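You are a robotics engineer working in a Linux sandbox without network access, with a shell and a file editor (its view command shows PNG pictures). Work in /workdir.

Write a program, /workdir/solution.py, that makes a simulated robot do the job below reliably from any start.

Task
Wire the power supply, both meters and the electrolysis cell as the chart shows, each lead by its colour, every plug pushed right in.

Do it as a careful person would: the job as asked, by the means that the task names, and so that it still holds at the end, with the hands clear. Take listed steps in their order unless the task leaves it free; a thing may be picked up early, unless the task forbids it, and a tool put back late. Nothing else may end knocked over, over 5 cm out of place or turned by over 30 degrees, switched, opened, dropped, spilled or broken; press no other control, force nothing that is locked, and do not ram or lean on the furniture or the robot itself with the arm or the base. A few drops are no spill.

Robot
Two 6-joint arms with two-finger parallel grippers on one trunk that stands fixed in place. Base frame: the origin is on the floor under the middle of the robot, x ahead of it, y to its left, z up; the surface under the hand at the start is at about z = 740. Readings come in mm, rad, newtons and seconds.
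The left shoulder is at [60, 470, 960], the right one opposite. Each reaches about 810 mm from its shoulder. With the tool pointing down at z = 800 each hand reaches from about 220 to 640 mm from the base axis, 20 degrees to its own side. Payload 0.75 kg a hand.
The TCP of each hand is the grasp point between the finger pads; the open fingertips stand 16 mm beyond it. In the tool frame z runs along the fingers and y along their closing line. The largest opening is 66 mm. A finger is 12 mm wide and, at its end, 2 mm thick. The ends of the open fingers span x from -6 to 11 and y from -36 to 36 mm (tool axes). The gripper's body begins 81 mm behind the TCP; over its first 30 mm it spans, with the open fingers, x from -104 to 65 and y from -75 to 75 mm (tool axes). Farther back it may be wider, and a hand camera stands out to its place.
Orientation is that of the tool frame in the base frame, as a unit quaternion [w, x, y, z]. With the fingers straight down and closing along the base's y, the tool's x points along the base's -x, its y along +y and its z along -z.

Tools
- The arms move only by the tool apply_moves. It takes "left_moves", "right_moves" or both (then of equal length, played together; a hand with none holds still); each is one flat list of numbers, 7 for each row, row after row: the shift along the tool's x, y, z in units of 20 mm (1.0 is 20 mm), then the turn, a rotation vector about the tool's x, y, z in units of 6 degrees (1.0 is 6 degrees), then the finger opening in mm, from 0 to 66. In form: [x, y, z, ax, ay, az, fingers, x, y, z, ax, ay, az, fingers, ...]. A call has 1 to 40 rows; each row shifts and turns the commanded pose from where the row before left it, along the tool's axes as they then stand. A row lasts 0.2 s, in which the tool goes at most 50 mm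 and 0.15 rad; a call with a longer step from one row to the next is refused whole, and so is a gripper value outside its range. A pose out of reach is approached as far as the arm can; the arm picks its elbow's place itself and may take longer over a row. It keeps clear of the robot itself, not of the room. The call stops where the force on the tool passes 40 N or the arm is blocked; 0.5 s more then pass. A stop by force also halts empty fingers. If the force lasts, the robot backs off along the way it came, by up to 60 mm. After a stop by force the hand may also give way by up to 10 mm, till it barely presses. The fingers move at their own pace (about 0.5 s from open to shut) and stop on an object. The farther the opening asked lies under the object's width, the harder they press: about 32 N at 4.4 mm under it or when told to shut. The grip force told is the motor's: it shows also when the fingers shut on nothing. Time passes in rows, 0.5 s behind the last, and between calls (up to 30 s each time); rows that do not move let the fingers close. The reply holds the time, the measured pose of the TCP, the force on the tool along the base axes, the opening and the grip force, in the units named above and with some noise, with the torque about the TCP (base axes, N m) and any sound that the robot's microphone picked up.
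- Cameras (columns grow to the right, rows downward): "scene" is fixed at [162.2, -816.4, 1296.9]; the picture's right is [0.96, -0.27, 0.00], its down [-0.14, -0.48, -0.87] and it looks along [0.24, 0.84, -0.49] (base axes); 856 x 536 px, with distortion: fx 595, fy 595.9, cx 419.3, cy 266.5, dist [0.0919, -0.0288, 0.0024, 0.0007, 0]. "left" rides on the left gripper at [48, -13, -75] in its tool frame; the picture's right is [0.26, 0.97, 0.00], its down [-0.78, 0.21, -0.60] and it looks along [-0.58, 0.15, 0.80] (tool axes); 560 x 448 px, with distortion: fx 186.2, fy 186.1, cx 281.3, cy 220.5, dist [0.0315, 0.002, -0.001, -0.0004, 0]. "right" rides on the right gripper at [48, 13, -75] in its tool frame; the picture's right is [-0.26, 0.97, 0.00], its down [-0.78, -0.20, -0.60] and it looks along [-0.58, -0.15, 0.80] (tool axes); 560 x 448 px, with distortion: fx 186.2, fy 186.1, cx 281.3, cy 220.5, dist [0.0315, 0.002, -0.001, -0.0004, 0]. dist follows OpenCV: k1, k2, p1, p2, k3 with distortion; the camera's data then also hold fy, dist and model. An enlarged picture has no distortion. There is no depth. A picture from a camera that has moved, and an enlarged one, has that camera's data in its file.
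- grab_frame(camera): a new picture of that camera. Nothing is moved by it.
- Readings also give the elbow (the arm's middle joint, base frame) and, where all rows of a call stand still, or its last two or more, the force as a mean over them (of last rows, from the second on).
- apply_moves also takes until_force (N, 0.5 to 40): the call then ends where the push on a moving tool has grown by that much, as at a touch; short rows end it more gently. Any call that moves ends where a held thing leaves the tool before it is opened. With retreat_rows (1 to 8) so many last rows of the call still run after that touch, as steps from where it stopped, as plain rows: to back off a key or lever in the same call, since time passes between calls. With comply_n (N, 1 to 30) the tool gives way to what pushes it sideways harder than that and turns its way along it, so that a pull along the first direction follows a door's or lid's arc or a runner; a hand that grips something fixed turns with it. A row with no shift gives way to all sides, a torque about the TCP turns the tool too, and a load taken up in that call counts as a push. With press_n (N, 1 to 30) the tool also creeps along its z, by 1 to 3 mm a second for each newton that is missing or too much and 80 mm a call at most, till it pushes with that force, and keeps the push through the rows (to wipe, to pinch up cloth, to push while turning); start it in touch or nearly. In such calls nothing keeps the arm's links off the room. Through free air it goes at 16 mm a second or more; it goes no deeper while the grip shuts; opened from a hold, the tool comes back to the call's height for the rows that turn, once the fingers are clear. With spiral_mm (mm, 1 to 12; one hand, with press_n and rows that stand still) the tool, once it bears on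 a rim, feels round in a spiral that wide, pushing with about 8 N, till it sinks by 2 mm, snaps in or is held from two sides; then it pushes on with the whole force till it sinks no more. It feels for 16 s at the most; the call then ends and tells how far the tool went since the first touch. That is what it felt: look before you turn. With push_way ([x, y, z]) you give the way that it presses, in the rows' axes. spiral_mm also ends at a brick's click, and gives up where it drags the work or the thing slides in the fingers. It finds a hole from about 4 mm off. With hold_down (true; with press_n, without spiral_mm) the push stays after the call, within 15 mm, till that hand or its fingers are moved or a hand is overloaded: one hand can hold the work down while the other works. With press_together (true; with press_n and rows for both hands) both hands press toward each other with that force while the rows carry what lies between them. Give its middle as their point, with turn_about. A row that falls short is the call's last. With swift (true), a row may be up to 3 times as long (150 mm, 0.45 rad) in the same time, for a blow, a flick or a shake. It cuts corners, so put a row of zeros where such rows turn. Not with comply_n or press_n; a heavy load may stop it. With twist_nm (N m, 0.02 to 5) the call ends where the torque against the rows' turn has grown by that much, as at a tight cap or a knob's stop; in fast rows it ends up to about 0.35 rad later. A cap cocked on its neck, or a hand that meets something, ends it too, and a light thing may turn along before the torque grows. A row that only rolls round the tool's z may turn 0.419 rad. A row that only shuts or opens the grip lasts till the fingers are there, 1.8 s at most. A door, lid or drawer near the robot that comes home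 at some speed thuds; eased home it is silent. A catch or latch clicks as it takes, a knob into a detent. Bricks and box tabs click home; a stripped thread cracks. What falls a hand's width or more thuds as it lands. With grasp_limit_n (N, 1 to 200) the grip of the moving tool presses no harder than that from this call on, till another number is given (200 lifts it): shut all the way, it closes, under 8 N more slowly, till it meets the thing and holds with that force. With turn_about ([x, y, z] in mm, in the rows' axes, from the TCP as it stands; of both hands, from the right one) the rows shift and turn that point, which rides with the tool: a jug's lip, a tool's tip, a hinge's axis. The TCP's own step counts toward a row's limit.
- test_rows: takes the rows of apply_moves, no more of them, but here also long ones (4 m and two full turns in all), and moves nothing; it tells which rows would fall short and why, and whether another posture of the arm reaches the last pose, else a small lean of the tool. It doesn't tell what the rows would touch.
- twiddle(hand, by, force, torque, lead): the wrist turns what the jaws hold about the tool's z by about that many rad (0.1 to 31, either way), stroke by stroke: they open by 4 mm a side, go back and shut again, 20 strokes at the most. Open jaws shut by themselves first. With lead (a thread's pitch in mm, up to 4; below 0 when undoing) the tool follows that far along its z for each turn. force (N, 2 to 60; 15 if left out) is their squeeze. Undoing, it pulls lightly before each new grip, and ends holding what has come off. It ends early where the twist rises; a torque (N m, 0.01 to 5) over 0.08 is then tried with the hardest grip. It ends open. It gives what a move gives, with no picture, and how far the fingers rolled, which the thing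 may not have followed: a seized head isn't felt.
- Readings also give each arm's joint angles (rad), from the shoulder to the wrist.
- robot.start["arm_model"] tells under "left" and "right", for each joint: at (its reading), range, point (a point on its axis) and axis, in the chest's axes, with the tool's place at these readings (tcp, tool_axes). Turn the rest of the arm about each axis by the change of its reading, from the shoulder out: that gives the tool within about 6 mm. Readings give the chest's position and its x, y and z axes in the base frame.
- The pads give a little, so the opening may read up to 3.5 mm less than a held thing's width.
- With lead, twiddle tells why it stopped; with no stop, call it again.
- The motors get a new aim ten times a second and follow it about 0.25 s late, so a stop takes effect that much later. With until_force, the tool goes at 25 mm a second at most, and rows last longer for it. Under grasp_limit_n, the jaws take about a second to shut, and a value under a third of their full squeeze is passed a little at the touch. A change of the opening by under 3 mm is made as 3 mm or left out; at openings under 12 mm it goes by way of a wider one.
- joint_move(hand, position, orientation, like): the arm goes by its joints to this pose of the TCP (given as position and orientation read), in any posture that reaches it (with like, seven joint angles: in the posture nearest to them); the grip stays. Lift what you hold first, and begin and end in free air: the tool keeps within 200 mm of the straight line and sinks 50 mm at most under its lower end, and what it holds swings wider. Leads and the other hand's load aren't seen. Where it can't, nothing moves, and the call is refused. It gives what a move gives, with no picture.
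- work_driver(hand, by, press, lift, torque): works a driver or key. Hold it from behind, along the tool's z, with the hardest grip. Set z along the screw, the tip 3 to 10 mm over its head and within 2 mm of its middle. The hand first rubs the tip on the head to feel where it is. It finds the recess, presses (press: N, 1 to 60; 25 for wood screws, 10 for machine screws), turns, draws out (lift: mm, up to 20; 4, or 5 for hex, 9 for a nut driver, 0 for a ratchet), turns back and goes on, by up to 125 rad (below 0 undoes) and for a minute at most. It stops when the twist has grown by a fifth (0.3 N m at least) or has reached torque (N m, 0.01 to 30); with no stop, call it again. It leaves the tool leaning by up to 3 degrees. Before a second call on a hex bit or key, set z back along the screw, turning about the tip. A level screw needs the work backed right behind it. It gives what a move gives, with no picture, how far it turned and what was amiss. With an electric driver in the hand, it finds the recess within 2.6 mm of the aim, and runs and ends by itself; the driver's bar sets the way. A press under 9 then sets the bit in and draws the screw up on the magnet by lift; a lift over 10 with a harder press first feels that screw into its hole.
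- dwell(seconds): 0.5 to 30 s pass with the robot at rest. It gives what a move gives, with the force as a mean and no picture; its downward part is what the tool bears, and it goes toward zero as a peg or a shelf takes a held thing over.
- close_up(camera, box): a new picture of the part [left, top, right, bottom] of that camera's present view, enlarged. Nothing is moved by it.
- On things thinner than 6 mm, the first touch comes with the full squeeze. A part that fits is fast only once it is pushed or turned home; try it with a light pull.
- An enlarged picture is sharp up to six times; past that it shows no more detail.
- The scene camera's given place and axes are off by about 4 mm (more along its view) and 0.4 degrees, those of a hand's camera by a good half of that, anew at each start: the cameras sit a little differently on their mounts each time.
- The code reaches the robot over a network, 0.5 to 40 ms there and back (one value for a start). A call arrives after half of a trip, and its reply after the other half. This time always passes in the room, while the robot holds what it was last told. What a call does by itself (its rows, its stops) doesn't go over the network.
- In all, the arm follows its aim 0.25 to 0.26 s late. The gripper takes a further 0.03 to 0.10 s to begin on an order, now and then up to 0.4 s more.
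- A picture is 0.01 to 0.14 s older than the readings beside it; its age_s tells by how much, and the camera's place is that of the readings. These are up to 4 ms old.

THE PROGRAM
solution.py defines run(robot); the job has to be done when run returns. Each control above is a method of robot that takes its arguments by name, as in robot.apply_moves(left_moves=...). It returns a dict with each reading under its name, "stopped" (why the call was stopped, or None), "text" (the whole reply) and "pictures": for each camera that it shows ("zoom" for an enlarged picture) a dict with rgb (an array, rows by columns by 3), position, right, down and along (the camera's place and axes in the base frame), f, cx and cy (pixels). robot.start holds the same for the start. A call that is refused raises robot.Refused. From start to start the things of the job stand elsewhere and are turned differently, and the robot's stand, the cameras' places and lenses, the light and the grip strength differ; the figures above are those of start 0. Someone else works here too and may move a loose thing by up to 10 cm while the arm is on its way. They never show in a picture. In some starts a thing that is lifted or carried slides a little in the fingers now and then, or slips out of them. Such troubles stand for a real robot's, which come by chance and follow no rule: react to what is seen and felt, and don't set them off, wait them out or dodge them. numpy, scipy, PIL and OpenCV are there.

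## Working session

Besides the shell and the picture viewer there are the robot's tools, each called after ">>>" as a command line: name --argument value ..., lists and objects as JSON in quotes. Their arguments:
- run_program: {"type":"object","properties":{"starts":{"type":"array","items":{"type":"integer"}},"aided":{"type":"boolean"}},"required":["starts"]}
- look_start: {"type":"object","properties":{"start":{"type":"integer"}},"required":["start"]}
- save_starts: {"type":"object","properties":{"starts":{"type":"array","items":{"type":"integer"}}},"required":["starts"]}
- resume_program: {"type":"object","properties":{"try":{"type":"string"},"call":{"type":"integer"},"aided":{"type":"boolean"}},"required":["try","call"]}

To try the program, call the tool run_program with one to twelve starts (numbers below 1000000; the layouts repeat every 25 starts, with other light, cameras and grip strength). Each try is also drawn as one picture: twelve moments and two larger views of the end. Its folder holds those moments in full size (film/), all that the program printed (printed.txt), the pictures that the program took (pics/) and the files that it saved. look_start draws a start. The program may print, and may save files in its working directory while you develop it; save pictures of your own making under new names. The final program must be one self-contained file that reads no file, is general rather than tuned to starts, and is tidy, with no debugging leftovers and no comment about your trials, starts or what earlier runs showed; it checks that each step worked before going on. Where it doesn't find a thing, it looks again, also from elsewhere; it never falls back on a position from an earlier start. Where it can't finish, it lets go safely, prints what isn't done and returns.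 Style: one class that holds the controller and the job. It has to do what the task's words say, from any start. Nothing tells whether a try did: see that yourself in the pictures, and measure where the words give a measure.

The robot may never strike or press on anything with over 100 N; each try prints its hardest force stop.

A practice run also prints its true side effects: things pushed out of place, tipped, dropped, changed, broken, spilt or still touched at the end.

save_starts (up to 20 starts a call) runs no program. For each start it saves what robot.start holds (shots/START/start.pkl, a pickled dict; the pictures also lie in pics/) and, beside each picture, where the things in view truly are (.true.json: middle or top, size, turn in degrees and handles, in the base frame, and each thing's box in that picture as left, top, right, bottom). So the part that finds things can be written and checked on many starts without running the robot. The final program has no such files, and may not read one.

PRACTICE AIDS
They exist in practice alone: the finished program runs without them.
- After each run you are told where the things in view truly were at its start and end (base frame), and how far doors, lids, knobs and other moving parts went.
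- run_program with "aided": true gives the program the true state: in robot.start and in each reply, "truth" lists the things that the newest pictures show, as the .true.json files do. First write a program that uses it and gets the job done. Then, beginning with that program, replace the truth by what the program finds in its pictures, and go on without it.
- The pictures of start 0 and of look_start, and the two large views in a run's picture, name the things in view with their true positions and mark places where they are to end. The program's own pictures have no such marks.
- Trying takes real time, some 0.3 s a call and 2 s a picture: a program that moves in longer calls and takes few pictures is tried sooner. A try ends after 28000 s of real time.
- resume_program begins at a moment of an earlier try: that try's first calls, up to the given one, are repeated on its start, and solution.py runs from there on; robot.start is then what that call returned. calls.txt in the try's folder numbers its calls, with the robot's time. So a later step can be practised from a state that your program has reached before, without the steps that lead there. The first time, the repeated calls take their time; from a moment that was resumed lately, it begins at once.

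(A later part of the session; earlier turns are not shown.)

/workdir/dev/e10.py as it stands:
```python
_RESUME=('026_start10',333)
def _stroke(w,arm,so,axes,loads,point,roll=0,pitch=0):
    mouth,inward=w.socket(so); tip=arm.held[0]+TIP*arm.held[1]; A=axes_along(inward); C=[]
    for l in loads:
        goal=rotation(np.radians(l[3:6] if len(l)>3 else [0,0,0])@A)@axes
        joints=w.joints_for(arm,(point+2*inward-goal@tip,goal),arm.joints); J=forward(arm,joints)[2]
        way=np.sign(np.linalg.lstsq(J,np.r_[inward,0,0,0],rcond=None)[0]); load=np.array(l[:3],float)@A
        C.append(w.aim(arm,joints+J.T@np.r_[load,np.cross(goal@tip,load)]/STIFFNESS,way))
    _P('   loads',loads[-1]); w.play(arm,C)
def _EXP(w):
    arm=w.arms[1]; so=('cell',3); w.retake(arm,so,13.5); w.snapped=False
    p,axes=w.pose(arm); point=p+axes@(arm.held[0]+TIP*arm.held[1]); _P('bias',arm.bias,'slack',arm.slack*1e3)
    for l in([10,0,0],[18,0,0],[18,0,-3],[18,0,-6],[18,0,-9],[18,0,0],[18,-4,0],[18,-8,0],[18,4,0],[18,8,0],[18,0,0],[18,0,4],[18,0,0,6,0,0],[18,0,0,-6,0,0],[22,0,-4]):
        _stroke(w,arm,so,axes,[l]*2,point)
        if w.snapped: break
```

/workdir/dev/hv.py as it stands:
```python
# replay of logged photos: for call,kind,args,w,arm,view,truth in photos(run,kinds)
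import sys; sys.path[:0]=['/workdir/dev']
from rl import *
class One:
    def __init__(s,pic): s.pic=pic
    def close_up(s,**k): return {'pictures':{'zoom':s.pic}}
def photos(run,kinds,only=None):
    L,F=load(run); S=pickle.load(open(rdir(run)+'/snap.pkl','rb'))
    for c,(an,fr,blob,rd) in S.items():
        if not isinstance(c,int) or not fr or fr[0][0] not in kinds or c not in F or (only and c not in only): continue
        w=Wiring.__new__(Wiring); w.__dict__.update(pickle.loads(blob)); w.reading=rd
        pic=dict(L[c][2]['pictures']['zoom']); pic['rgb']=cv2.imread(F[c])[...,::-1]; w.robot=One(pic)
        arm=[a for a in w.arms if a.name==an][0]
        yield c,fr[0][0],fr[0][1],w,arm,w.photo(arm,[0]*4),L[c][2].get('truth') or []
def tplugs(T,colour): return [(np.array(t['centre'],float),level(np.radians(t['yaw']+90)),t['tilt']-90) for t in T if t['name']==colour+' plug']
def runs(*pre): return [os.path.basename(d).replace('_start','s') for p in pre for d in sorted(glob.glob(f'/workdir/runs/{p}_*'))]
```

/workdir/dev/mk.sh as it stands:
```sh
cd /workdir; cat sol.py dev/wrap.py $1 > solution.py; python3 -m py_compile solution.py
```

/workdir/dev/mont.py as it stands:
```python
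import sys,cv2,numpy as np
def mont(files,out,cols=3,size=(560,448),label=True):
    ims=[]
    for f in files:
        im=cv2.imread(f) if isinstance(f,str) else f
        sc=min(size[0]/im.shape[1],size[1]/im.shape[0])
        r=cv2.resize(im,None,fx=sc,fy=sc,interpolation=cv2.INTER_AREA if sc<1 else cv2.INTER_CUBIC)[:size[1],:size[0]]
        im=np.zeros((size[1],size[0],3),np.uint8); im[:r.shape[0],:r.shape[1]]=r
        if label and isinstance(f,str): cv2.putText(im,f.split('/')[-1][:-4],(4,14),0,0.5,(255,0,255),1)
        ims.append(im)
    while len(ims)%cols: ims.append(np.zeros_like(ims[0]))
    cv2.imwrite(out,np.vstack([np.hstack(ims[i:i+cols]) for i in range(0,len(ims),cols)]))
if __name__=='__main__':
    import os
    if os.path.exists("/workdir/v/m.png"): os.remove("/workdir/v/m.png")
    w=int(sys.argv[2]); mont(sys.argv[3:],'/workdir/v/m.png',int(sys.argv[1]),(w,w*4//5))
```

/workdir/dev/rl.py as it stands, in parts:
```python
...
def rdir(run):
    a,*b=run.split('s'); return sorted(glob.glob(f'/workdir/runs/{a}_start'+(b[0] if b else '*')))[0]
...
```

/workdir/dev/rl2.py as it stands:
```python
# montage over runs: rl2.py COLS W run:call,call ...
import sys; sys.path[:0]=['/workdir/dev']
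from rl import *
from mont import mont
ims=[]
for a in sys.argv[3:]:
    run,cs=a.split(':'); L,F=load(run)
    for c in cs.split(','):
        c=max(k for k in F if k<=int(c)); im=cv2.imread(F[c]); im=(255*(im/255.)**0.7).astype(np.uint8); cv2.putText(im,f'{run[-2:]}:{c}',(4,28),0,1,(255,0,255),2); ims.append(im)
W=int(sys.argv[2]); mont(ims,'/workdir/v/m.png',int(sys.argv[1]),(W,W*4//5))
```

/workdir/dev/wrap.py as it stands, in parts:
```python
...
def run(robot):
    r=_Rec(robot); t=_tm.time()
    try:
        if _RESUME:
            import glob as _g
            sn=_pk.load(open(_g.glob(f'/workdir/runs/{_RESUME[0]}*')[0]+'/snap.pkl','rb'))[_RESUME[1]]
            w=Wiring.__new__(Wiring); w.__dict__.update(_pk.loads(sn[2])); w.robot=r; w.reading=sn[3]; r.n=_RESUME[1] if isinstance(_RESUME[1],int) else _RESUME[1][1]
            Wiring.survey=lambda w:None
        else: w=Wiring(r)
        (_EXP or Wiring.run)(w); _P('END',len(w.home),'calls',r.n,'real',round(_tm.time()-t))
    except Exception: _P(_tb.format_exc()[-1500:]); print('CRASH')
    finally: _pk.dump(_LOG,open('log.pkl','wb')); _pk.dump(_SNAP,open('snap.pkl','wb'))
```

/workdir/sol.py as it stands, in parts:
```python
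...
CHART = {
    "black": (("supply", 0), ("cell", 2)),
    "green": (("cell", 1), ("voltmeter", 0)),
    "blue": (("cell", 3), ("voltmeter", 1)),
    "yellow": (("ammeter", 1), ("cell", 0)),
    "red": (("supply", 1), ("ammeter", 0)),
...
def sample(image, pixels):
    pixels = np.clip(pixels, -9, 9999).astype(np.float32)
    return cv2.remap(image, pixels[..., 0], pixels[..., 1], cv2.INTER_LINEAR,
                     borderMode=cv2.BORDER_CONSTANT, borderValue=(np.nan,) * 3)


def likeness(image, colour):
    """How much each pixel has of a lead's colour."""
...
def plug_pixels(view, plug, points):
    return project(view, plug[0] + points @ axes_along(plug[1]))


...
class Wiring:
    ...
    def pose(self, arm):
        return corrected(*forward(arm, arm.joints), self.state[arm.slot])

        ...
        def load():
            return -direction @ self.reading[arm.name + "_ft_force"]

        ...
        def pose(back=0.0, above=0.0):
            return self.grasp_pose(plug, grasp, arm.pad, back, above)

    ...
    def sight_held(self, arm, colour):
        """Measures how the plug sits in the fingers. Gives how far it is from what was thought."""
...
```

>>> resume_program --try "026_start10" --call 333 --aided true

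```text
start 10: the program ran to its end; ended at 464 s after 0 calls; force stops 0; side effects: none; picture: runs/027_start10/film.png
truly, at the start (base frame, mm): red lead middle [367.0, 324.0, 743.0]; red plug middle [465.0, 370.0, 746.0], turned -92.0 degrees; red plug middle [461.0, 270.0, 746.0], turned -92.0 degrees; yellow lead middle [356.0, 67.0, 744.0]; yellow plug middle [443.0, 136.0, 746.0], turned -80.0 degrees; yellow plug middle [456.0, 39.0, 746.0], turned -74.0 degrees; black lead middle [272.0, 14.0, 739.0]; black plug middle [450.0, 183.0, 746.0], turned -99.0 degrees; black plug middle [387.0, -201.0, 746.0], turned -99.0 degrees; green lead middle [351.0, -38.0, 745.0]; green plug middle [464.0, -16.0, 746.0], turned -106.0 degrees; green plug middle [429.0, -120.0, 746.0], turned -106.0 degrees; blue lead middle [355.0, -293.0, 743.0]; blue plug middle [460.0, -269.0, 746.0], turned -105.0 degrees; blue plug middle [435.0, -366.0, 746.0], turned -105.0 degrees; ammeter middle [580.0, 78.0, 801.0], turned -91.0 degrees
truly, at the end (base frame, mm): red lead middle [367.0, 324.0, 743.0]; red plug middle [465.0, 370.0, 746.0], turned -92.0 degrees; red plug middle [461.0, 270.0, 746.0], turned -92.0 degrees; yellow lead middle [393.0, -63.0, 743.0]; yellow plug middle [411.0, 63.0, 746.0], turned -27.0 degrees; yellow plug middle [456.0, -23.0, 747.0], turned -7.0 degrees; black lead middle [328.0, 27.0, 747.0]; black plug middle [450.0, 183.0, 746.0], turned -99.0 degrees; black plug middle [525.0, -129.0, 775.0], turned -90.0 degrees; green lead middle [482.0, -157.0, 768.0]; green plug middle [474.0, -26.0, 746.0], turned -31.0 degrees; green plug middle [525.0, -260.0, 775.0], turned -92.0 degrees; blue lead middle [432.0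, -241.0, 759.0]; blue plug middle [522.0, -169.0, 775.0], turned -89.0 degrees; blue plug middle [525.0, -309.0, 775.0], turned -90.0 degrees; electrolysis cell middle [596.0, -103.0, 814.0], turned -90.0 degrees
CRASH
```

```bash
cd /workdir && tail -5 runs/027_start10/log.txt | cut -c1-200; sed -i "s#_g.glob(f'/workdir/runs/{_RESUME\[0\]}\*')\[0\]#sorted(_g.glob(f'/workdir/runs/{_RESUME[0]}*'))[0]#" dev/wrap.py; sh dev/mk.sh dev/e10.py
```

```text
  File "solution.py", line 1562, in run
    sn=_pk.load(open(_g.glob(f'/workdir/runs/{_RESUME[0]}*')[0]+'/snap.pkl','rb'))[_RESUME[1]]
       ~~~~~~~~~~~~~~~~~~~~~~~~~~~~~~~~~~~~~~~~~~~~~~~~~~~~~~~~~~~~~~~~~~~~~~~~~~~^^^^^^^^^^^^
KeyError: 333
```

>>> resume_program --try "026_start10" --call 333 --aided true

```text
start 10: the program ran to its end; ended at 490 s after 25 calls; force stops 0; side effects: el blue lead a is still touched; el green lead is still touched; picture: runs/028_start10/film.png
truly, at the start (base frame, mm): red lead middle [367.0, 324.0, 743.0]; red plug middle [465.0, 370.0, 746.0], turned -92.0 degrees; red plug middle [461.0, 270.0, 746.0], turned -92.0 degrees; yellow lead middle [356.0, 67.0, 744.0]; yellow plug middle [443.0, 136.0, 746.0], turned -80.0 degrees; yellow plug middle [456.0, 39.0, 746.0], turned -74.0 degrees; black lead middle [272.0, 14.0, 739.0]; black plug middle [450.0, 183.0, 746.0], turned -99.0 degrees; black plug middle [387.0, -201.0, 746.0], turned -99.0 degrees; green lead middle [351.0, -38.0, 745.0]; green plug middle [464.0, -16.0, 746.0], turned -106.0 degrees; green plug middle [429.0, -120.0, 746.0], turned -106.0 degrees; blue lead middle [355.0, -293.0, 743.0]; blue plug middle [460.0, -269.0, 746.0], turned -105.0 degrees; blue plug middle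 [435.0, -366.0, 746.0], turned -105.0 degrees; ammeter middle [580.0, 78.0, 801.0], turned -91.0 degrees
truly, at the end (base frame, mm): red lead middle [367.0, 324.0, 743.0]; red plug middle [465.0, 370.0, 746.0], turned -92.0 degrees; red plug middle [461.0, 270.0, 746.0], turned -92.0 degrees; yellow lead middle [394.0, -63.0, 743.0]; yellow plug middle [411.0, 63.0, 746.0], turned -27.0 degrees; yellow plug middle [456.0, -23.0, 747.0], turned -6.0 degrees; black lead middle [328.0, 27.0, 747.0]; black plug middle [450.0, 183.0, 746.0], turned -99.0 degrees; black plug middle [525.0, -129.0, 775.0], turned -90.0 degrees; green lead middle [484.0, -158.0, 768.0]; green plug middle [474.0, -25.0, 746.0], turned -29.0 degrees; green plug middle [525.0, -260.0, 775.0], turned -92.0 degrees; blue lead middle [432.0, -241.0, 757.0]; blue plug middle [523.0, -169.0, 774.0], turned -90.0 degrees; blue plug middle [525.0, -309.0, 775.0], turned -90.0 degrees; electrolysis cell middle [596.0, -103.0, 814.0], turned -90.0 degrees
```

```bash
cd /workdir && cat > dev/x.sh <<'E'
# short view of the newest run's log
d=$(ls -d /workdir/runs/* | sort | tail -1); sed 's/moved.*now/now/; s/play //; s/ true \[[^]]*\] [-0-9]*$//' $d/log.txt | awk '/^   loads/{l=$0; next} {print $0 l; l=""}' | cut -c1-${1:-150} | tail -${2:-60}
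E
sh dev/x.sh
```

```text
[336 468s] sight_sockets [('cel', 3, 0.71)] now [ 537.1 -102.8   -0.1]
[342 474s] set_grip {'grasp_limit_n': 15} pad [ 517.2 -166.6  775.3] F [-4.0, -2.6, 2.3] w 10.9 14.7
[343 475s] set_grip {'grasp_limit_n': 200} pad [ 517.2 -166.6  775.3] F [-5.5, -4.0, 2.8] w 10.7 28.7
[343 475s] retake right ('cell', 3)
bias [ 1.   1.  -2.2] slack [ 1.7 12.6  5.7  3.   4.   2. ]
[344 476s] tip [13.8 -0.3 -0.2] h0.2 F [-17.6, -4.4, 2.8] w 10.7 true [522.0, -170.0, 775.0] h1 p-1   loads [10, 0, 0]
[345 477s] tip [14.3 -0.5 -0.2] h0.2 F [-21.4, -2.5, -0.8] w 10.7 true [522.0, -170.0, 775.0] h1 p-1   loads [18, 0, 0]
[346 478s] tip [14.7 -0.4 -0.3] h0.0 F [-20.6, -4.4, 5.6] w 10.7 true [523.0, -169.0, 775.0] h1 p-1   loads [18, 0, -3]
[347 479s] tip [14.7 -0.6 -1. ] h0.3 F [-23.3, -3.6, 9.0] w 10.7 true [523.0, -170.0, 775.0] h1 p0   loads [18, 0, -6]
[348 480s] tip [14.8 -0.4 -1.9] h0.3 F [-22.0, -3.1, 13.5] w 10.7 true [523.0, -170.0, 774.0] h0 p1   loads [18, 0, -9]
[349 481s] tip [14.7 -0.5 -1.7] h0.3 F [-25.1, -4.1, 3.6] w 10.7 true [523.0, -169.0, 774.0] h0 p1   loads [18, 0, 0]
[350 482s] tip [14.7 -0.9 -1.7] h0.1 F [-25.9, -1.0, 1.1] w 10.7 true [523.0, -170.0, 775.0] h0 p1   loads [18, -4, 0]
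   STOPPED 351 stopped in row 2 (right hand): the arm was blocked; the commanded pose is n   loads [18, -8, 0]
[351 483s] tip [14.1 -0.1 -1.4] h-0.2 F [-2.6, -1.1, 2.6] w 10.7 true [523.0, -170.0, 775.0] h0 p1
[352 484s] tip [15.  -0.4 -1.1] h0.1 F [-22.4, -6.6, 0.7] w 10.7 true [523.0, -169.0, 775.0] h0 p1   loads [18, 4, 0]
[353 485s] tip [15.2 -0.  -0.7] h-0.1 F [-19.6, -8.1, 2.0] w 10.7 true [523.0, -169.0, 775.0] h0 p1   loads [18, 8, 0]
[354 486s] tip [15.4 -0.6 -1. ] h-0.1 F [-22.3, -1.8, 4.5] w 10.7 true [523.0, -169.0, 775.0] h0 p1   loads [18, 0, 0]
[355 487s] tip [15.5 -0.7 -0.8] h0.1 F [-23.0, -2.3, 0.8] w 10.7 true [523.0, -169.0, 775.0] h0 p1   loads [18, 0, 4]
[356 488s] tip [17.7 -0.8 -1.6] h0.1 F [-22.2, -1.2, 10.1] w 10.7 true [523.0, -169.0, 774.0] h0 p2   loads [18, 0, 0, 6, 0, 0]
[357 489s] tip [16.3 -0.5 -1.9] h0.5 F [-21.6, -3.0, -1.8] w 10.7 true [523.0, -170.0, 775.0] h1 p1   loads [18, 0, 0, -6, 0, 0]
[358 490s] tip [19.1 -0.6 -2.9] h0.1 F [-22.6, -0.1, 10.0] w 10.7 true [523.0, -169.0, 774.0] h0 p2   loads [22, 0, -4]
END 3 calls 358 real 37
```

```bash
cd /workdir/dev && python3 rl2.py 4 400 026s10:311,328,333,336 && ls ../runs/028_start10/film | tail -3
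```

```text
09_490s.png
10_490s.png
11_490s.png
```

View /workdir/v/m.png

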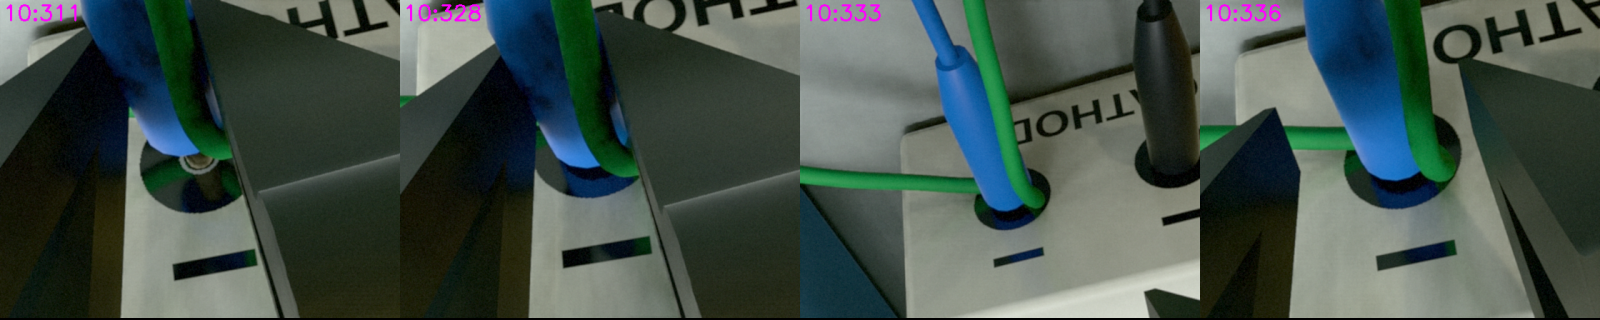

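```bash
cd /workdir/dev && cat > t50.py <<'E'
# first held picture after each take: foreign colours on the plug
from hv import *
from multiprocessing import Pool
cv2.setNumThreads(1)
def job(run):
    out=[]; takes=[int(l[1:].split()[0]) for l in open(rdir(run)+'/log.txt') if '] take ' in l]
    for c,k,a,w,arm,view,T in photos(run,['sight_held'],takes):
        if not hasattr(arm,'nearer'): arm.nearer=0.02
        w.photo=lambda *a:view; w.sight_held(arm,a['colour']); p,R=w.pose(arm); plug=p+R@arm.held[0],R@arm.held[1]
        v=Record(**vars(view)); v.rgb=v.rgb.astype(np.float16); v.log=None; v.mount=None
        out.append(dict(run=run,c=c,view=v,plug=plug,colour=a['colour'],arm=arm.name))
    return out
if __name__=='__main__':
    C=sum(Pool(2).map(job,runs('024','025','026')),[]); pickle.dump(C,open('held.pkl','wb')); print(len(C))
E
python3 t50.py; cat > t51.py <<'E'
from hv import *
C=pickle.load(open('held.pkl','rb'))
def prep(x):
    v=Record(**vars(x['view'])); v.rgb=v.rgb.astype(np.float32); v.log=np.log(v.rgb+10); return v
def score(x):
    v=prep(x); pts=np.array([list(product(np.arange(-22.,9,1),np.arange(-4.5,4.6,.75),[0]))]); px=sample(v.log,plug_pixels(v,x['plug'],pts))[0]
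    return {o:np.nanmean(likeness(px,o)>(0.35 if o!='yellow' else .6)) for o in CHART if o not in(x['colour'],'black')}
S=[score(x) for x in C]; M=np.array([max(s.values()) for s in S]); I=np.argsort(-M)[:40]; print(np.percentile(M,[50,80,90,95]))
ims=[]
for i in I:
    x=C[i]; v=prep(x); im=cv2.resize((255*(v.rgb[...,::-1]/255)**.7).astype(np.uint8),(200,160)); cv2.putText(im,f"{x['run'][1:]}:{x['c']} {max(S[i],key=S[i].get)[:3]} {M[i]:.2f}",(2,12),0,.42,(0,255,255),1); ims.append(im)
cv2.imwrite('/workdir/v/m.png',np.vstack([np.hstack(ims[i:i+8]) for i in range(0,len(ims),8)]))
E
python3 t51.py
```

```text
350
[0.  0.1 0.2 0.3]
```

View /workdir/v/m.png

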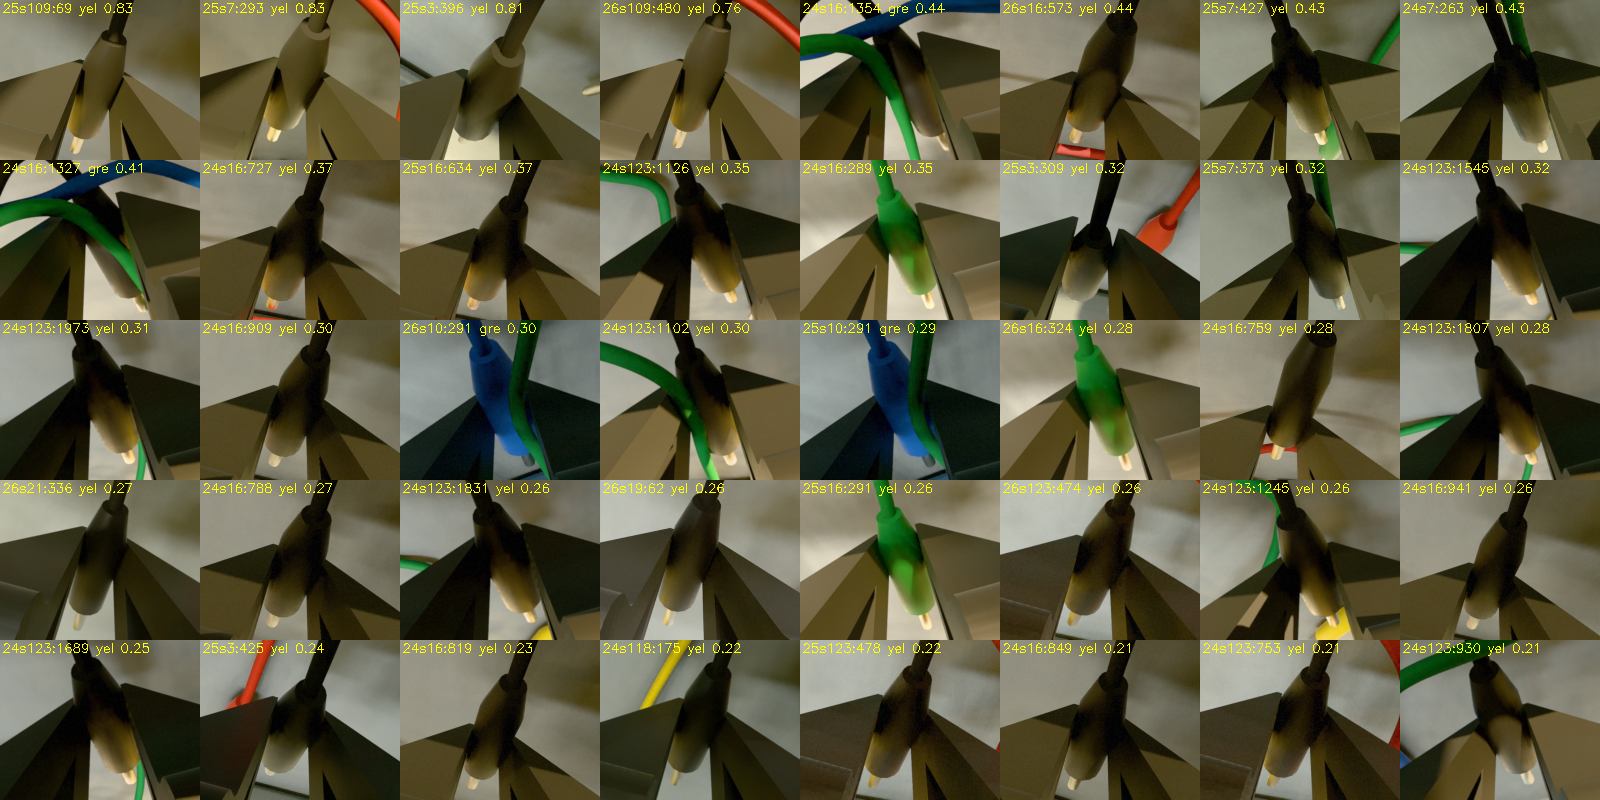

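```bash
cd /workdir && wc -l sol.py && sed -n 1,420p sol.py
```

```text
1475 sol.py
"""Wires the power supply, both meters and the electrolysis cell as the chart shows.

Lengths are in mm, forces in N and angles in rad unless they are named tilt, roll or degrees.
A pose is a pair (position, axes). A plug is a pair (middle, direction of its pin).
"""
from collections import Counter, namedtuple
from functools import lru_cache
from itertools import chain, islice, product
from types import SimpleNamespace as Record

import cv2
import numpy as np
from scipy.ndimage import distance_transform_edt, gaussian_filter1d, maximum_filter

UP = np.array([0.0, 0.0, 1.0])
TABLE = 740.0
WORKSPACE = (250, -570), (620, 580)          # corners of the table's part where plugs can lie

# Devices from left to right. Sockets: (offset to the left of the middle, is red).
# Solids: (from, to behind the face, half width, height).
METER = dict(sockets=((24, True), (-24, False)), solids=((0, 120, 55, 122),))
DEVICES = {
    "supply": Record(sockets=((22, False), (-22, True)), solids=((0, 120, 80, 112),)),
    "ammeter": Record(**METER),
    "cell": Record(sockets=((66, True), (26, True), (-26, False), (-66, False)),
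                   solids=((0, 120, 95, 70), (32, 120, 85, 148))),
    "voltmeter": Record(**METER),
}
# The chart: the two sockets of each lead, the left one first.
CHART = {
    "black": (("supply", 0), ("cell", 2)),
    "green": (("cell", 1), ("voltmeter", 0)),
    "blue": (("cell", 3), ("voltmeter", 1)),
    "yellow": (("ammeter", 1), ("cell", 0)),
    "red": (("supply", 1), ("ammeter", 0)),
}
COLOURS = {socket: colour for colour, sockets in CHART.items() for socket in sockets}
CORD_LENGTHS = {"black": 710, "green": 305, "blue": 305, "yellow": 305, "red": 305}
SOCKET_Z = TABLE + 35
PIVOT = 115.0                                # a pushed device turns about a point so far behind
DISC = 9.5                                   # radius of the coloured disc round a socket

PLUG_RINGS = ((-27, 3.5), (-17, 6), (11, 6))  # the body: (place along the plug, radius)
PLUG_BODY = np.array([list(product(np.arange(-14.0, 9, 2), (-3, 0, 3), [0]))])
PLUG_Z = TABLE + 6
LIES = ((0, 0), (0, -8), (0.23, 0), (0.42, 5))  # how a loose plug may seem to dip and to be raised
TIP, PIN = 27.0, 16.0                        # place of the pin's tip, length of the pin
HANDLE = -8.0                                # where the fingers take a plug
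NEARER = 0.02                                # a held plug is about that much nearer than it looks
SURE = 0.3                                   # quality of a sighting that leaves no doubt
# Where the pin is aimed, try by try: to the arm's own side of the hole and above it. A hand that is
# held up slips inward and down.
AIMS = ((0.3, 1.0), (0.3, 0.8), (0.3, 2.2), (1.6, 1.0), (0.3, -0.3), (-0.9, 1.0))

# The fingers lean ahead by tilt, are turned to the plug by turn and lean sideways by roll degrees,
# and they take it forward mm nearer to its pin than usual.
Grasp = namedtuple("Grasp", "tilt turn roll forward", defaults=(0, 0, 0))
TILTS = (15, 20, 25, 30, 38)

PAD = np.array([2.5, 0.0, 12.5])             # the point between the pads that holds it
HAND_BOXES = (((-125, -65), (-27, 27), (-128, -83)), ((-40, 22), (-77, 77), (-100, -80)),
              ((-22, 22), (-77, 77), (-80, -68)), ((38, 66), (-28, 28), (-92, -68)),
              ((-24, 28), (-32, 32), (-60, -48)), ((-3, 9), (-14, 14), (0, 16)),
              ((-35, 35), (-35, 35), (-210, -128)))
HAND_POINTS = np.array([point for box in HAND_BOXES
                        for point in product(*(np.linspace(*side, 3) for side in box))])
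FINGER_POINTS = np.array(list(product((-2, 7), (-13, 13), np.arange(-50, 17, 6))))
JOINTS = [0, 1, 3, 4, 5, 6]
STIFFNESS = np.array([70, 200, 280, 50, 200, 20]) * 1e3   # N mm per rad
SLACK = np.array([3, 12, 5, 3, 4, 2]) * 1e-3              # how far friction makes a joint trail
SAG = np.array([0, 6, 0, 0, 0, 0]) * 1e-3
# What a hand may be off by: three shifts, six joint angles and the size its camera sees discs in.
HAND_DOUBT = np.r_[4, 4, 4, np.radians([2, 1, 1, 3, 2, 2.5]), 0.01]
HAND_DRIFT = np.r_[1.5, 1.5, 1.5, np.radians([0.3] * 6), 0.003]   # its change over 200 mm
FIRM = 33.0                                  # the hardest push that a plug gets
TOUCH = 9.0                                  # so much more force than before is a firm touch
SHUT, AJAR, NARROW, OPEN, WIDE = 0.0, 4.0, 18.0, 24.0, 66.0


class Trouble(Exception):
    """A step did not work."""


def unit(vector):
    return vector / np.linalg.norm(vector, axis=-1, keepdims=True)


def rotation(vector):
    return cv2.Rodrigues(np.asarray(vector, float))[0]


def turn_of(matrix):
    return cv2.Rodrigues(matrix)[0].ravel()


def level(heading):
    return np.array([np.cos(heading), np.sin(heading), 0.0])


def heading_of(direction):
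    return np.arctan2(direction[1], direction[0])


def axes_along(direction):
    """Rows: the direction, its left and its top."""
    left = unit(np.cross(UP, direction))
    return np.array([direction, left, np.cross(direction, left)])


def hand_axes(tilt, heading=0.0):
    """The fingers point down and lean toward the heading by tilt degrees."""
    return rotation(UP * heading) @ rotation([0, np.pi - np.radians(tilt), 0])


def poses_between(start, end, step, angle):
    turn = turn_of(start[1].T @ end[1])
    count = int(max(np.linalg.norm(end[0] - start[0]) / step, np.linalg.norm(turn) / angle)) + 1
    return [(start[0] + (end[0] - start[0]) * part, start[1] @ rotation(turn * part))
            for part in np.arange(1, count + 1) / count]


def forward(arm, joints):
    """The tool's position, axes and Jacobian at these joint readings."""
    turn, shift, axes, points = np.eye(3), np.zeros(3), [], []
    for axis, point, angle in zip(arm.axes, arm.points, joints - arm.home):
        axes.append(turn @ axis)
        points.append(turn @ point + shift)
        joint = rotation(axis * angle)
        shift, turn = shift + turn @ (point - joint @ point), turn @ joint
    tcp, axes = turn @ arm.tool[0] + shift, np.array(axes)
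    return tcp, turn @ arm.tool[1], np.vstack([np.cross(axes, tcp - np.array(points)).T, axes.T])


def corrected(position, axes, jacobian, error):
    """Where a tool truly is that reads so."""
    return position + error[:3], rotation(jacobian[3:] @ error[3:9]) @ axes


def inverse(arm, pose, joints, error=np.zeros(9)):
    """The joint readings near the given ones that bring the tool to the pose, or None."""
    for _ in range(40):
        state = forward(arm, joints)
        position, axes = corrected(*state, error)
        miss = np.r_[pose[0] - position, turn_of(pose[1] @ axes.T)]
        if np.linalg.norm(miss[:3]) + 200 * np.linalg.norm(miss[3:]) < 0.02:
            return joints
        step = np.linalg.lstsq(state[2], miss, rcond=None)[0]
        joints = joints + step / max(1.0, np.abs(step).max() / 0.3)
    return None


def room(arm, joints):
    """How far the joint nearest to its end still is from it."""
    return np.minimum(joints - arm.limits[:, 0], arm.limits[:, 1] - joints).min()


def project(view, points):
    local = (points - view.position) @ view.axes
    return view.focus * local[..., :2] / np.maximum(local[..., 2:], 1e-3) + view.centre


def sample(image, pixels):
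    pixels = np.clip(pixels, -9, 9999).astype(np.float32)
    return cv2.remap(image, pixels[..., 0], pixels[..., 1], cv2.INTER_LINEAR,
                     borderMode=cv2.BORDER_CONSTANT, borderValue=(np.nan,) * 3)


def likeness(image, colour):
    """How much each pixel has of a lead's colour."""
    red, green, blue = np.moveaxis(image, -1, 0)
    return {"red": lambda: red - np.maximum(green, blue),
            "green": lambda: green - np.maximum(red, blue),
            "blue": lambda: blue - np.maximum(red, green),
            "yellow": lambda: np.minimum(red, green) - blue - np.abs(red - green),
            "black": lambda: -image.mean(-1)}[colour]()


def slopes(profiles):
    return np.nan_to_num(gaussian_filter1d(profiles, 1.5, order=1, axis=1, mode="nearest"))


def peaks(responses, places, favour=1.0):
    """Where each row of responses has its best peak, between the samples, and how high it is."""
    rows = np.arange(len(responses))
    tops = responses * favour * (responses == maximum_filter(responses, (1, 3)))
    best = np.clip(tops.argmax(1), 1, len(places) - 2)
    before, top, after = (responses[rows, best + step] for step in (-1, 0, 1))
    between = 0.5 * (before - after) / np.minimum(before - 2 * top + after, -1e-9)
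    return places[best] + np.clip(between, -1, 1) * (places[1] - places[0]), top


def fit_disc(view, centre, side, radius, share):
    """Fits a circle to the rim of a socket's disc, of which that share has to show."""
    angles = np.arange(72) * np.pi / 36
    spokes = np.outer(np.cos(angles), side) + np.outer(np.sin(angles), UP)
    terms = np.c_[np.ones(72), np.cos(angles), np.sin(angles), np.cos(2 * angles), np.sin(2 * angles)]
    restraint, given = np.diag(np.array([30, 0, 0, 20, 20]) * (1 - share) ** 3 + 0.05), radius
    green = np.ascontiguousarray(view.rgb[..., 1])
    for reach in (0.25, 0.18, 0.12):
        parts = np.linspace(-0.2, 0.2, 31)
        radii = radius * (1 + parts)
        profiles = sample(green, project(view, centre + spokes[:, None] * radii[:, None]))
        rises = slopes(profiles / (profiles.mean(1, keepdims=True) + 10))
        rim, rise = peaks(rises, radii, np.exp(-(parts / reach) ** 2))
        seen = np.clip(rise / (0.3 * np.percentile(rise, 85) + 1e-6), 0, 1) ** 2
        misses = rim - radius
        for scale in (1.0, 0.5, 0.3, 0.15, 0.15):
            weights = seen / (1 + (misses / scale) ** 2)
            change = np.linalg.solve(terms.T * weights @ terms + restraint,
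                                     terms.T * weights @ (rim - radius) + restraint[0] * (given - radius))
            misses = rim - radius - terms @ change
        centre, radius = centre + change[1] * side + change[2] * UP, radius + change[0]
    on_rim = (np.abs(misses) < 0.3) & (seen > 0.5)
    if on_rim.mean() < share:
        return None
    inside = project(view, centre + spokes[on_rim, None] * 0.8 * radius)
    red, green, _ = sample(view.log, inside)[:, 0].T
    return Record(place=view.position + (centre - view.position) * DISC / radius, centre=centre,
                  redness=red - green, share=on_rim.mean(), view=view)


def suits(disc, red):
    """Whether a disc can be a red socket's, or a black one's, which may mirror something red."""
    return np.nanmedian(disc.redness) > 0.4 if red else np.nanpercentile(disc.redness, 25) < 0.55


def find_discs(view, origin, side, span, radii, share):
    """The sockets' discs on an upright plane, within span (sideways, upward) of its origin."""
    step = 0.8
    across, upward = (np.arange(-half - 15, half + 15, step) for half in span)
    points = origin + across[None, :, None] * side + upward[:, None, None] * UP
    plane = sample(np.ascontiguousarray(view.log[..., 1]), project(view, points))

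    def shifted(offset):
        move = np.float32([[1, 0, -offset[0] / step], [0, 1, -offset[1] / step]])
        return cv2.warpAffine(plane, move, plane.shape[::-1], borderValue=np.nan)

    spokes = [level(angle)[:2] for angle in np.arange(16) * np.pi / 8]
    scores = []
    for radius in radii:
        rises = [shifted(1.12 * radius * spoke) - shifted(0.86 * radius * spoke) for spoke in spokes]
        rises = np.sort(np.tanh(np.nan_to_num(rises) / 0.5), 0)[::-1]
        scores.append(rises[int(share * 10):max(10, int(share * 16) + 2)].mean(0))
    score = np.max(scores, 0)
    score[np.abs(upward) > span[1]] = score[:, np.abs(across) > span[0]] = 0
    found = []
    tops = zip(*np.nonzero((score > 0.2) & (score == maximum_filter(score, 9))))
    for top in sorted(tops, key=lambda top: -score[top])[:16]:
        radius = radii[np.argmax([layer[top] for layer in scores])]
        disc = fit_disc(view, points[top], side, radius, share)
        if disc and all(np.linalg.norm(disc.centre - other.centre) > DISC for other in found):
            found.append(disc)
    return found


def name_discs(discs, cell):
    """Tells the devices by their sockets' colours, and the meters by their side of the cell."""
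    groups, named = [], {}
    for disc in sorted(discs, key=lambda disc: -disc.centre[1]):
        if groups and np.linalg.norm(disc.place - groups[-1][-1].place) < 68:
            groups[-1].append(disc)
        else:
            groups.append([disc])
    for name, group in product(("cell", "supply", "ammeter", "voltmeter"), groups):
        offsets, reds = zip(*DEVICES[name].sockets)
        width = np.linalg.norm(group[0].place - group[-1].place) / (offsets[0] - offsets[-1])
        y = np.mean([disc.place[1] for disc in group])
        stands = {"ammeter": 120 < y - cell < 280, "voltmeter": 120 < cell - y < 280,
                  "supply": not y - cell < 200, "cell": True}[name]
        if stands and len(group) == len(reds) and all(map(suits, group, reds)) and 0.7 < width < 1.3:
            named.update({(name, index): disc for index, disc in enumerate(group)})
            cell = y if name == "cell" else cell
    return named


def plug_surface():
    angles = np.arange(32) * np.pi / 16
    return np.vstack([np.c_[np.full(32, place), radius * np.cos(angles), radius * np.sin(angles)]
                      for place, radius in PLUG_RINGS])


PLUG_SURFACE = plug_surface()


def outline(view, plug, count, visible=None):
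    """Points on a plug's outline (in its own axes), and the outward normals in the picture."""
    pixels = project(view, plug[0] + PLUG_SURFACE @ axes_along(plug[1]))
    hull = cv2.convexHull(pixels.astype(np.float32), returnPoints=False)[:, 0]
    hull = np.r_[hull, hull[0]]
    sides = np.diff(pixels[hull], axis=0)
    run = np.r_[0, np.cumsum(np.linalg.norm(sides, axis=1))]
    marks = (np.arange(count) + 0.5) * run[-1] / count
    points = np.array([np.interp(marks, run, column) for column in PLUG_SURFACE[hull].T]).T
    normals = unit(sides[np.searchsorted(run, marks) - 1])[:, ::-1] * [1, -1]
    keep = visible(points) if visible else slice(None)
    return points[keep], normals[keep]


def varied(plug, change):
    """The plug shifted along its own three axes and turned to the left and upward."""
    axes = axes_along(plug[1])
    return plug[0] + change[:3] @ axes, unit(np.r_[1, change[3:]] @ axes)


def plug_pixels(view, plug, points):
    return project(view, plug[0] + points @ axes_along(plug[1]))


def best_start(view, colour, plug, along, across, degrees, visible=None):
    """The pose near the given one at which a plug's outline parts its colour best from the rest."""
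    points, normals = outline(view, plug, 40, visible)
    margin = normals * 1.3 * view.focus[0] / np.linalg.norm(plug[0] - view.position)
    image, trials = likeness(view.log, colour), []
    shifts = np.array(list(product(along, across, [0]))) @ axes_along(plug[1])
    for turn in np.radians(degrees):
        direction = varied(plug, np.array([0, 0, 0, np.tan(turn), 0]))[1]
        pixels = project(view, plug[0] + shifts[:, None] + points @ axes_along(direction))
        steps = np.nan_to_num(sample(image, pixels - margin) - sample(image, pixels + margin))
        scores = np.tanh(steps / 0.6).mean(1)
        trials.append((scores.max(), (plug[0] + shifts[scores.argmax()], direction)))
    return max(trials, key=lambda trial: trial[0])


def fit_plug(view, colour, expected, doubt, start=None, visible=None):
    """Fits a plug's outline. Gives the plug and the share of the outline that lies on edges."""
    axes, plug = axes_along(expected[1]), start or expected
    change = np.r_[axes @ (plug[0] - expected[0]), axes[1:] @ plug[1] / (axes[0] @ plug[1])]
    scale = view.focus[0] / ((plug[0] - view.position) @ view.axes[:, 2])
    for reach, image in ((3.0, view.log), (2.0, view.log), (1.5, view.rgb), (2.0, view.rgb)):
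        points, normals = outline(view, plug, 80, visible)
        pixels = plug_pixels(view, plug, points)
        offsets = np.linspace(-reach, reach, 25)
        profiles = sample(image, pixels[:, None] + normals[:, None] * offsets[:, None] * scale)
        edges, rise = peaks(-slopes(likeness(profiles, colour)), offsets)
        seen = np.clip(rise / (0.3 * np.percentile(rise, 75) + 1e-6), 0, 1) ** 2
        slope = np.array([((plug_pixels(view, varied(expected, change + step), points) - pixels)
                           * normals).sum(1) for step in np.eye(5) * 1e-3]).T / (1e-3 * scale)
        step = np.zeros(5)
        for spread in (1.5, 0.8, 0.4, 0.25, 0.25):
            weights = seen / (1 + ((edges - slope @ step) / spread) ** 2) / 0.4 ** 2
            step = np.linalg.solve(slope.T * weights @ slope + np.diag(doubt ** -2.0),
                                   slope.T * weights @ edges - change / doubt ** 2)
        change = change + step
        plug = varied(expected, change)
    misses, tolerance = edges - slope @ step, 0.25 + 0.6 / scale
    shadow = (colour == "black") & (misses > 0) & (misses < 2)
    return plug, np.mean(np.maximum(np.abs(misses) < tolerance, 0.5 * shadow) * (seen > 0.3))


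def cord_contrast(view, colour, plug):
    """How plainly a cord of the colour leaves the plug's tail."""
    axes, image, best = axes_along(plug[1]), likeness(view.log, colour), 0.0
    run = np.arange(4.0, 30.0, 2.0)
    for bend in np.linspace(-0.7, 0.7, 15):
        points = np.c_[-TIP - run, bend * run * (0.5 + run / 60), -0.1 * run]
        middle, *sides = (sample(image, project(view, plug[0] + (points + [0, aside, 0]) @ axes)[None])
                          for aside in (0, -4.5, 4.5))
        best = max(best, np.tanh(np.nan_to_num(middle - np.maximum(*sides)) / 0.4).mean())
    return best


def colour_of(view, plug):
    """The colour of a plug that lies on the table, judged against the table beside it."""
    beside = np.hstack([PLUG_BODY * [1, 0.7, 1] + [0, aside, 0] for aside in (-16, 16)])
    body, table = (np.nanmedian(sample(view.log, plug_pixels(view, plug, points))[0], 0)
                   for points in (PLUG_BODY, beside))
    hue = max(("red", "yellow", "green", "blue"), key=lambda colour: likeness(body - table, colour))
    if (table - body).min() > 0.45 and (hue == "yellow" or likeness(body - table, hue) < 0.6):
        return "black"
    return hue if likeness(body - table, hue) > 0.35 else None


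def band_means(plane, step, heading, half_length, middles):
    """A picture's means over narrow bands of one heading that pass so far beside each pixel."""
    y, x = np.mgrid[-12:13, -12:13] * step
    along, across = (x * way[0] + y * way[1] for way in axes_along(level(heading))[:2])
    bands = [(np.abs(along) < half_length) & (np.abs(across - middle) < 1.07 * step) for middle in middles]
    return [cv2.filter2D(plane, -1, np.float32(band / band.sum())) for band in bands]


def overlain(view, colour, plug):
    """How plainly another lead's cord runs along a plug, where the fingers would enclose it."""
    step = 1.0
    along, aside = np.meshgrid(np.arange(-40, 35, step), np.arange(-24, 24, step))
    pixels = project(view, plug[0] + np.dstack([along, aside, 0 * along + 8]) @ axes_along(plug[1]))
    between, best = (np.abs(along + 5) < 17) & (np.abs(aside) < 8), 0.0
    for other, heading in product(set(CHART) - {colour}, np.linspace(-0.8, 0.8, 9)):
        plane = np.nan_to_num(sample(likeness(view.log, other), pixels))
        middle, *sides = band_means(plane, step, heading, 9, (0, -5, 5))
        best = max(best, (middle - np.maximum(*sides))[between].max())
    return best


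def uncrossed(view, colour):
    """The view with the other coloured leads painted over by what is next to them."""
    tint = view.log - np.median(view.log[::8, ::8], (0, 1))
    foreign = np.any([(likeness(tint, other) > 0.4) & ((other != "yellow") | (tint[..., 0] > -0.25))
                      for other in set(CHART) - {colour, "black"}], 0)
    foreign = cv2.dilate(foreign.astype(np.uint8), np.ones((5, 5)))
    nearest = tuple(distance_transform_edt(foreign, return_distances=False, return_indices=True))
    return Record(**{**vars(view), "rgb": view.rgb[nearest], "log": view.log[nearest],
                     "painted": np.float32(foreign)})


def find_plugs(view, colour, low, high, hidden, likely=None):
    """The plugs of a colour on the table between two corners, as (quality, plug), best first.

    In a close view of a plug whose likely direction is known, it may also hang by its cord.
    """
    close, likely = likely is not None, level(0) if likely is None else likely
    lies = LIES[:1 if not close else 2 if colour == "black" else None]
    step, view = 1.5, uncrossed(view, colour)
    grid = np.meshgrid(np.arange(low[0], high[0], step), np.arange(low[1], high[1], step))
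    points = np.stack([*grid, np.full(grid[0].shape, PLUG_Z)], -1)
    plane = sample(np.where(hidden, np.float32(np.nan), likeness(view.log, colour)),
                   project(view, points))
    shown = np.isfinite(plane)
    if shown.mean() < 0.02:
        return []
    plane[~shown] = np.median(plane[shown])
```

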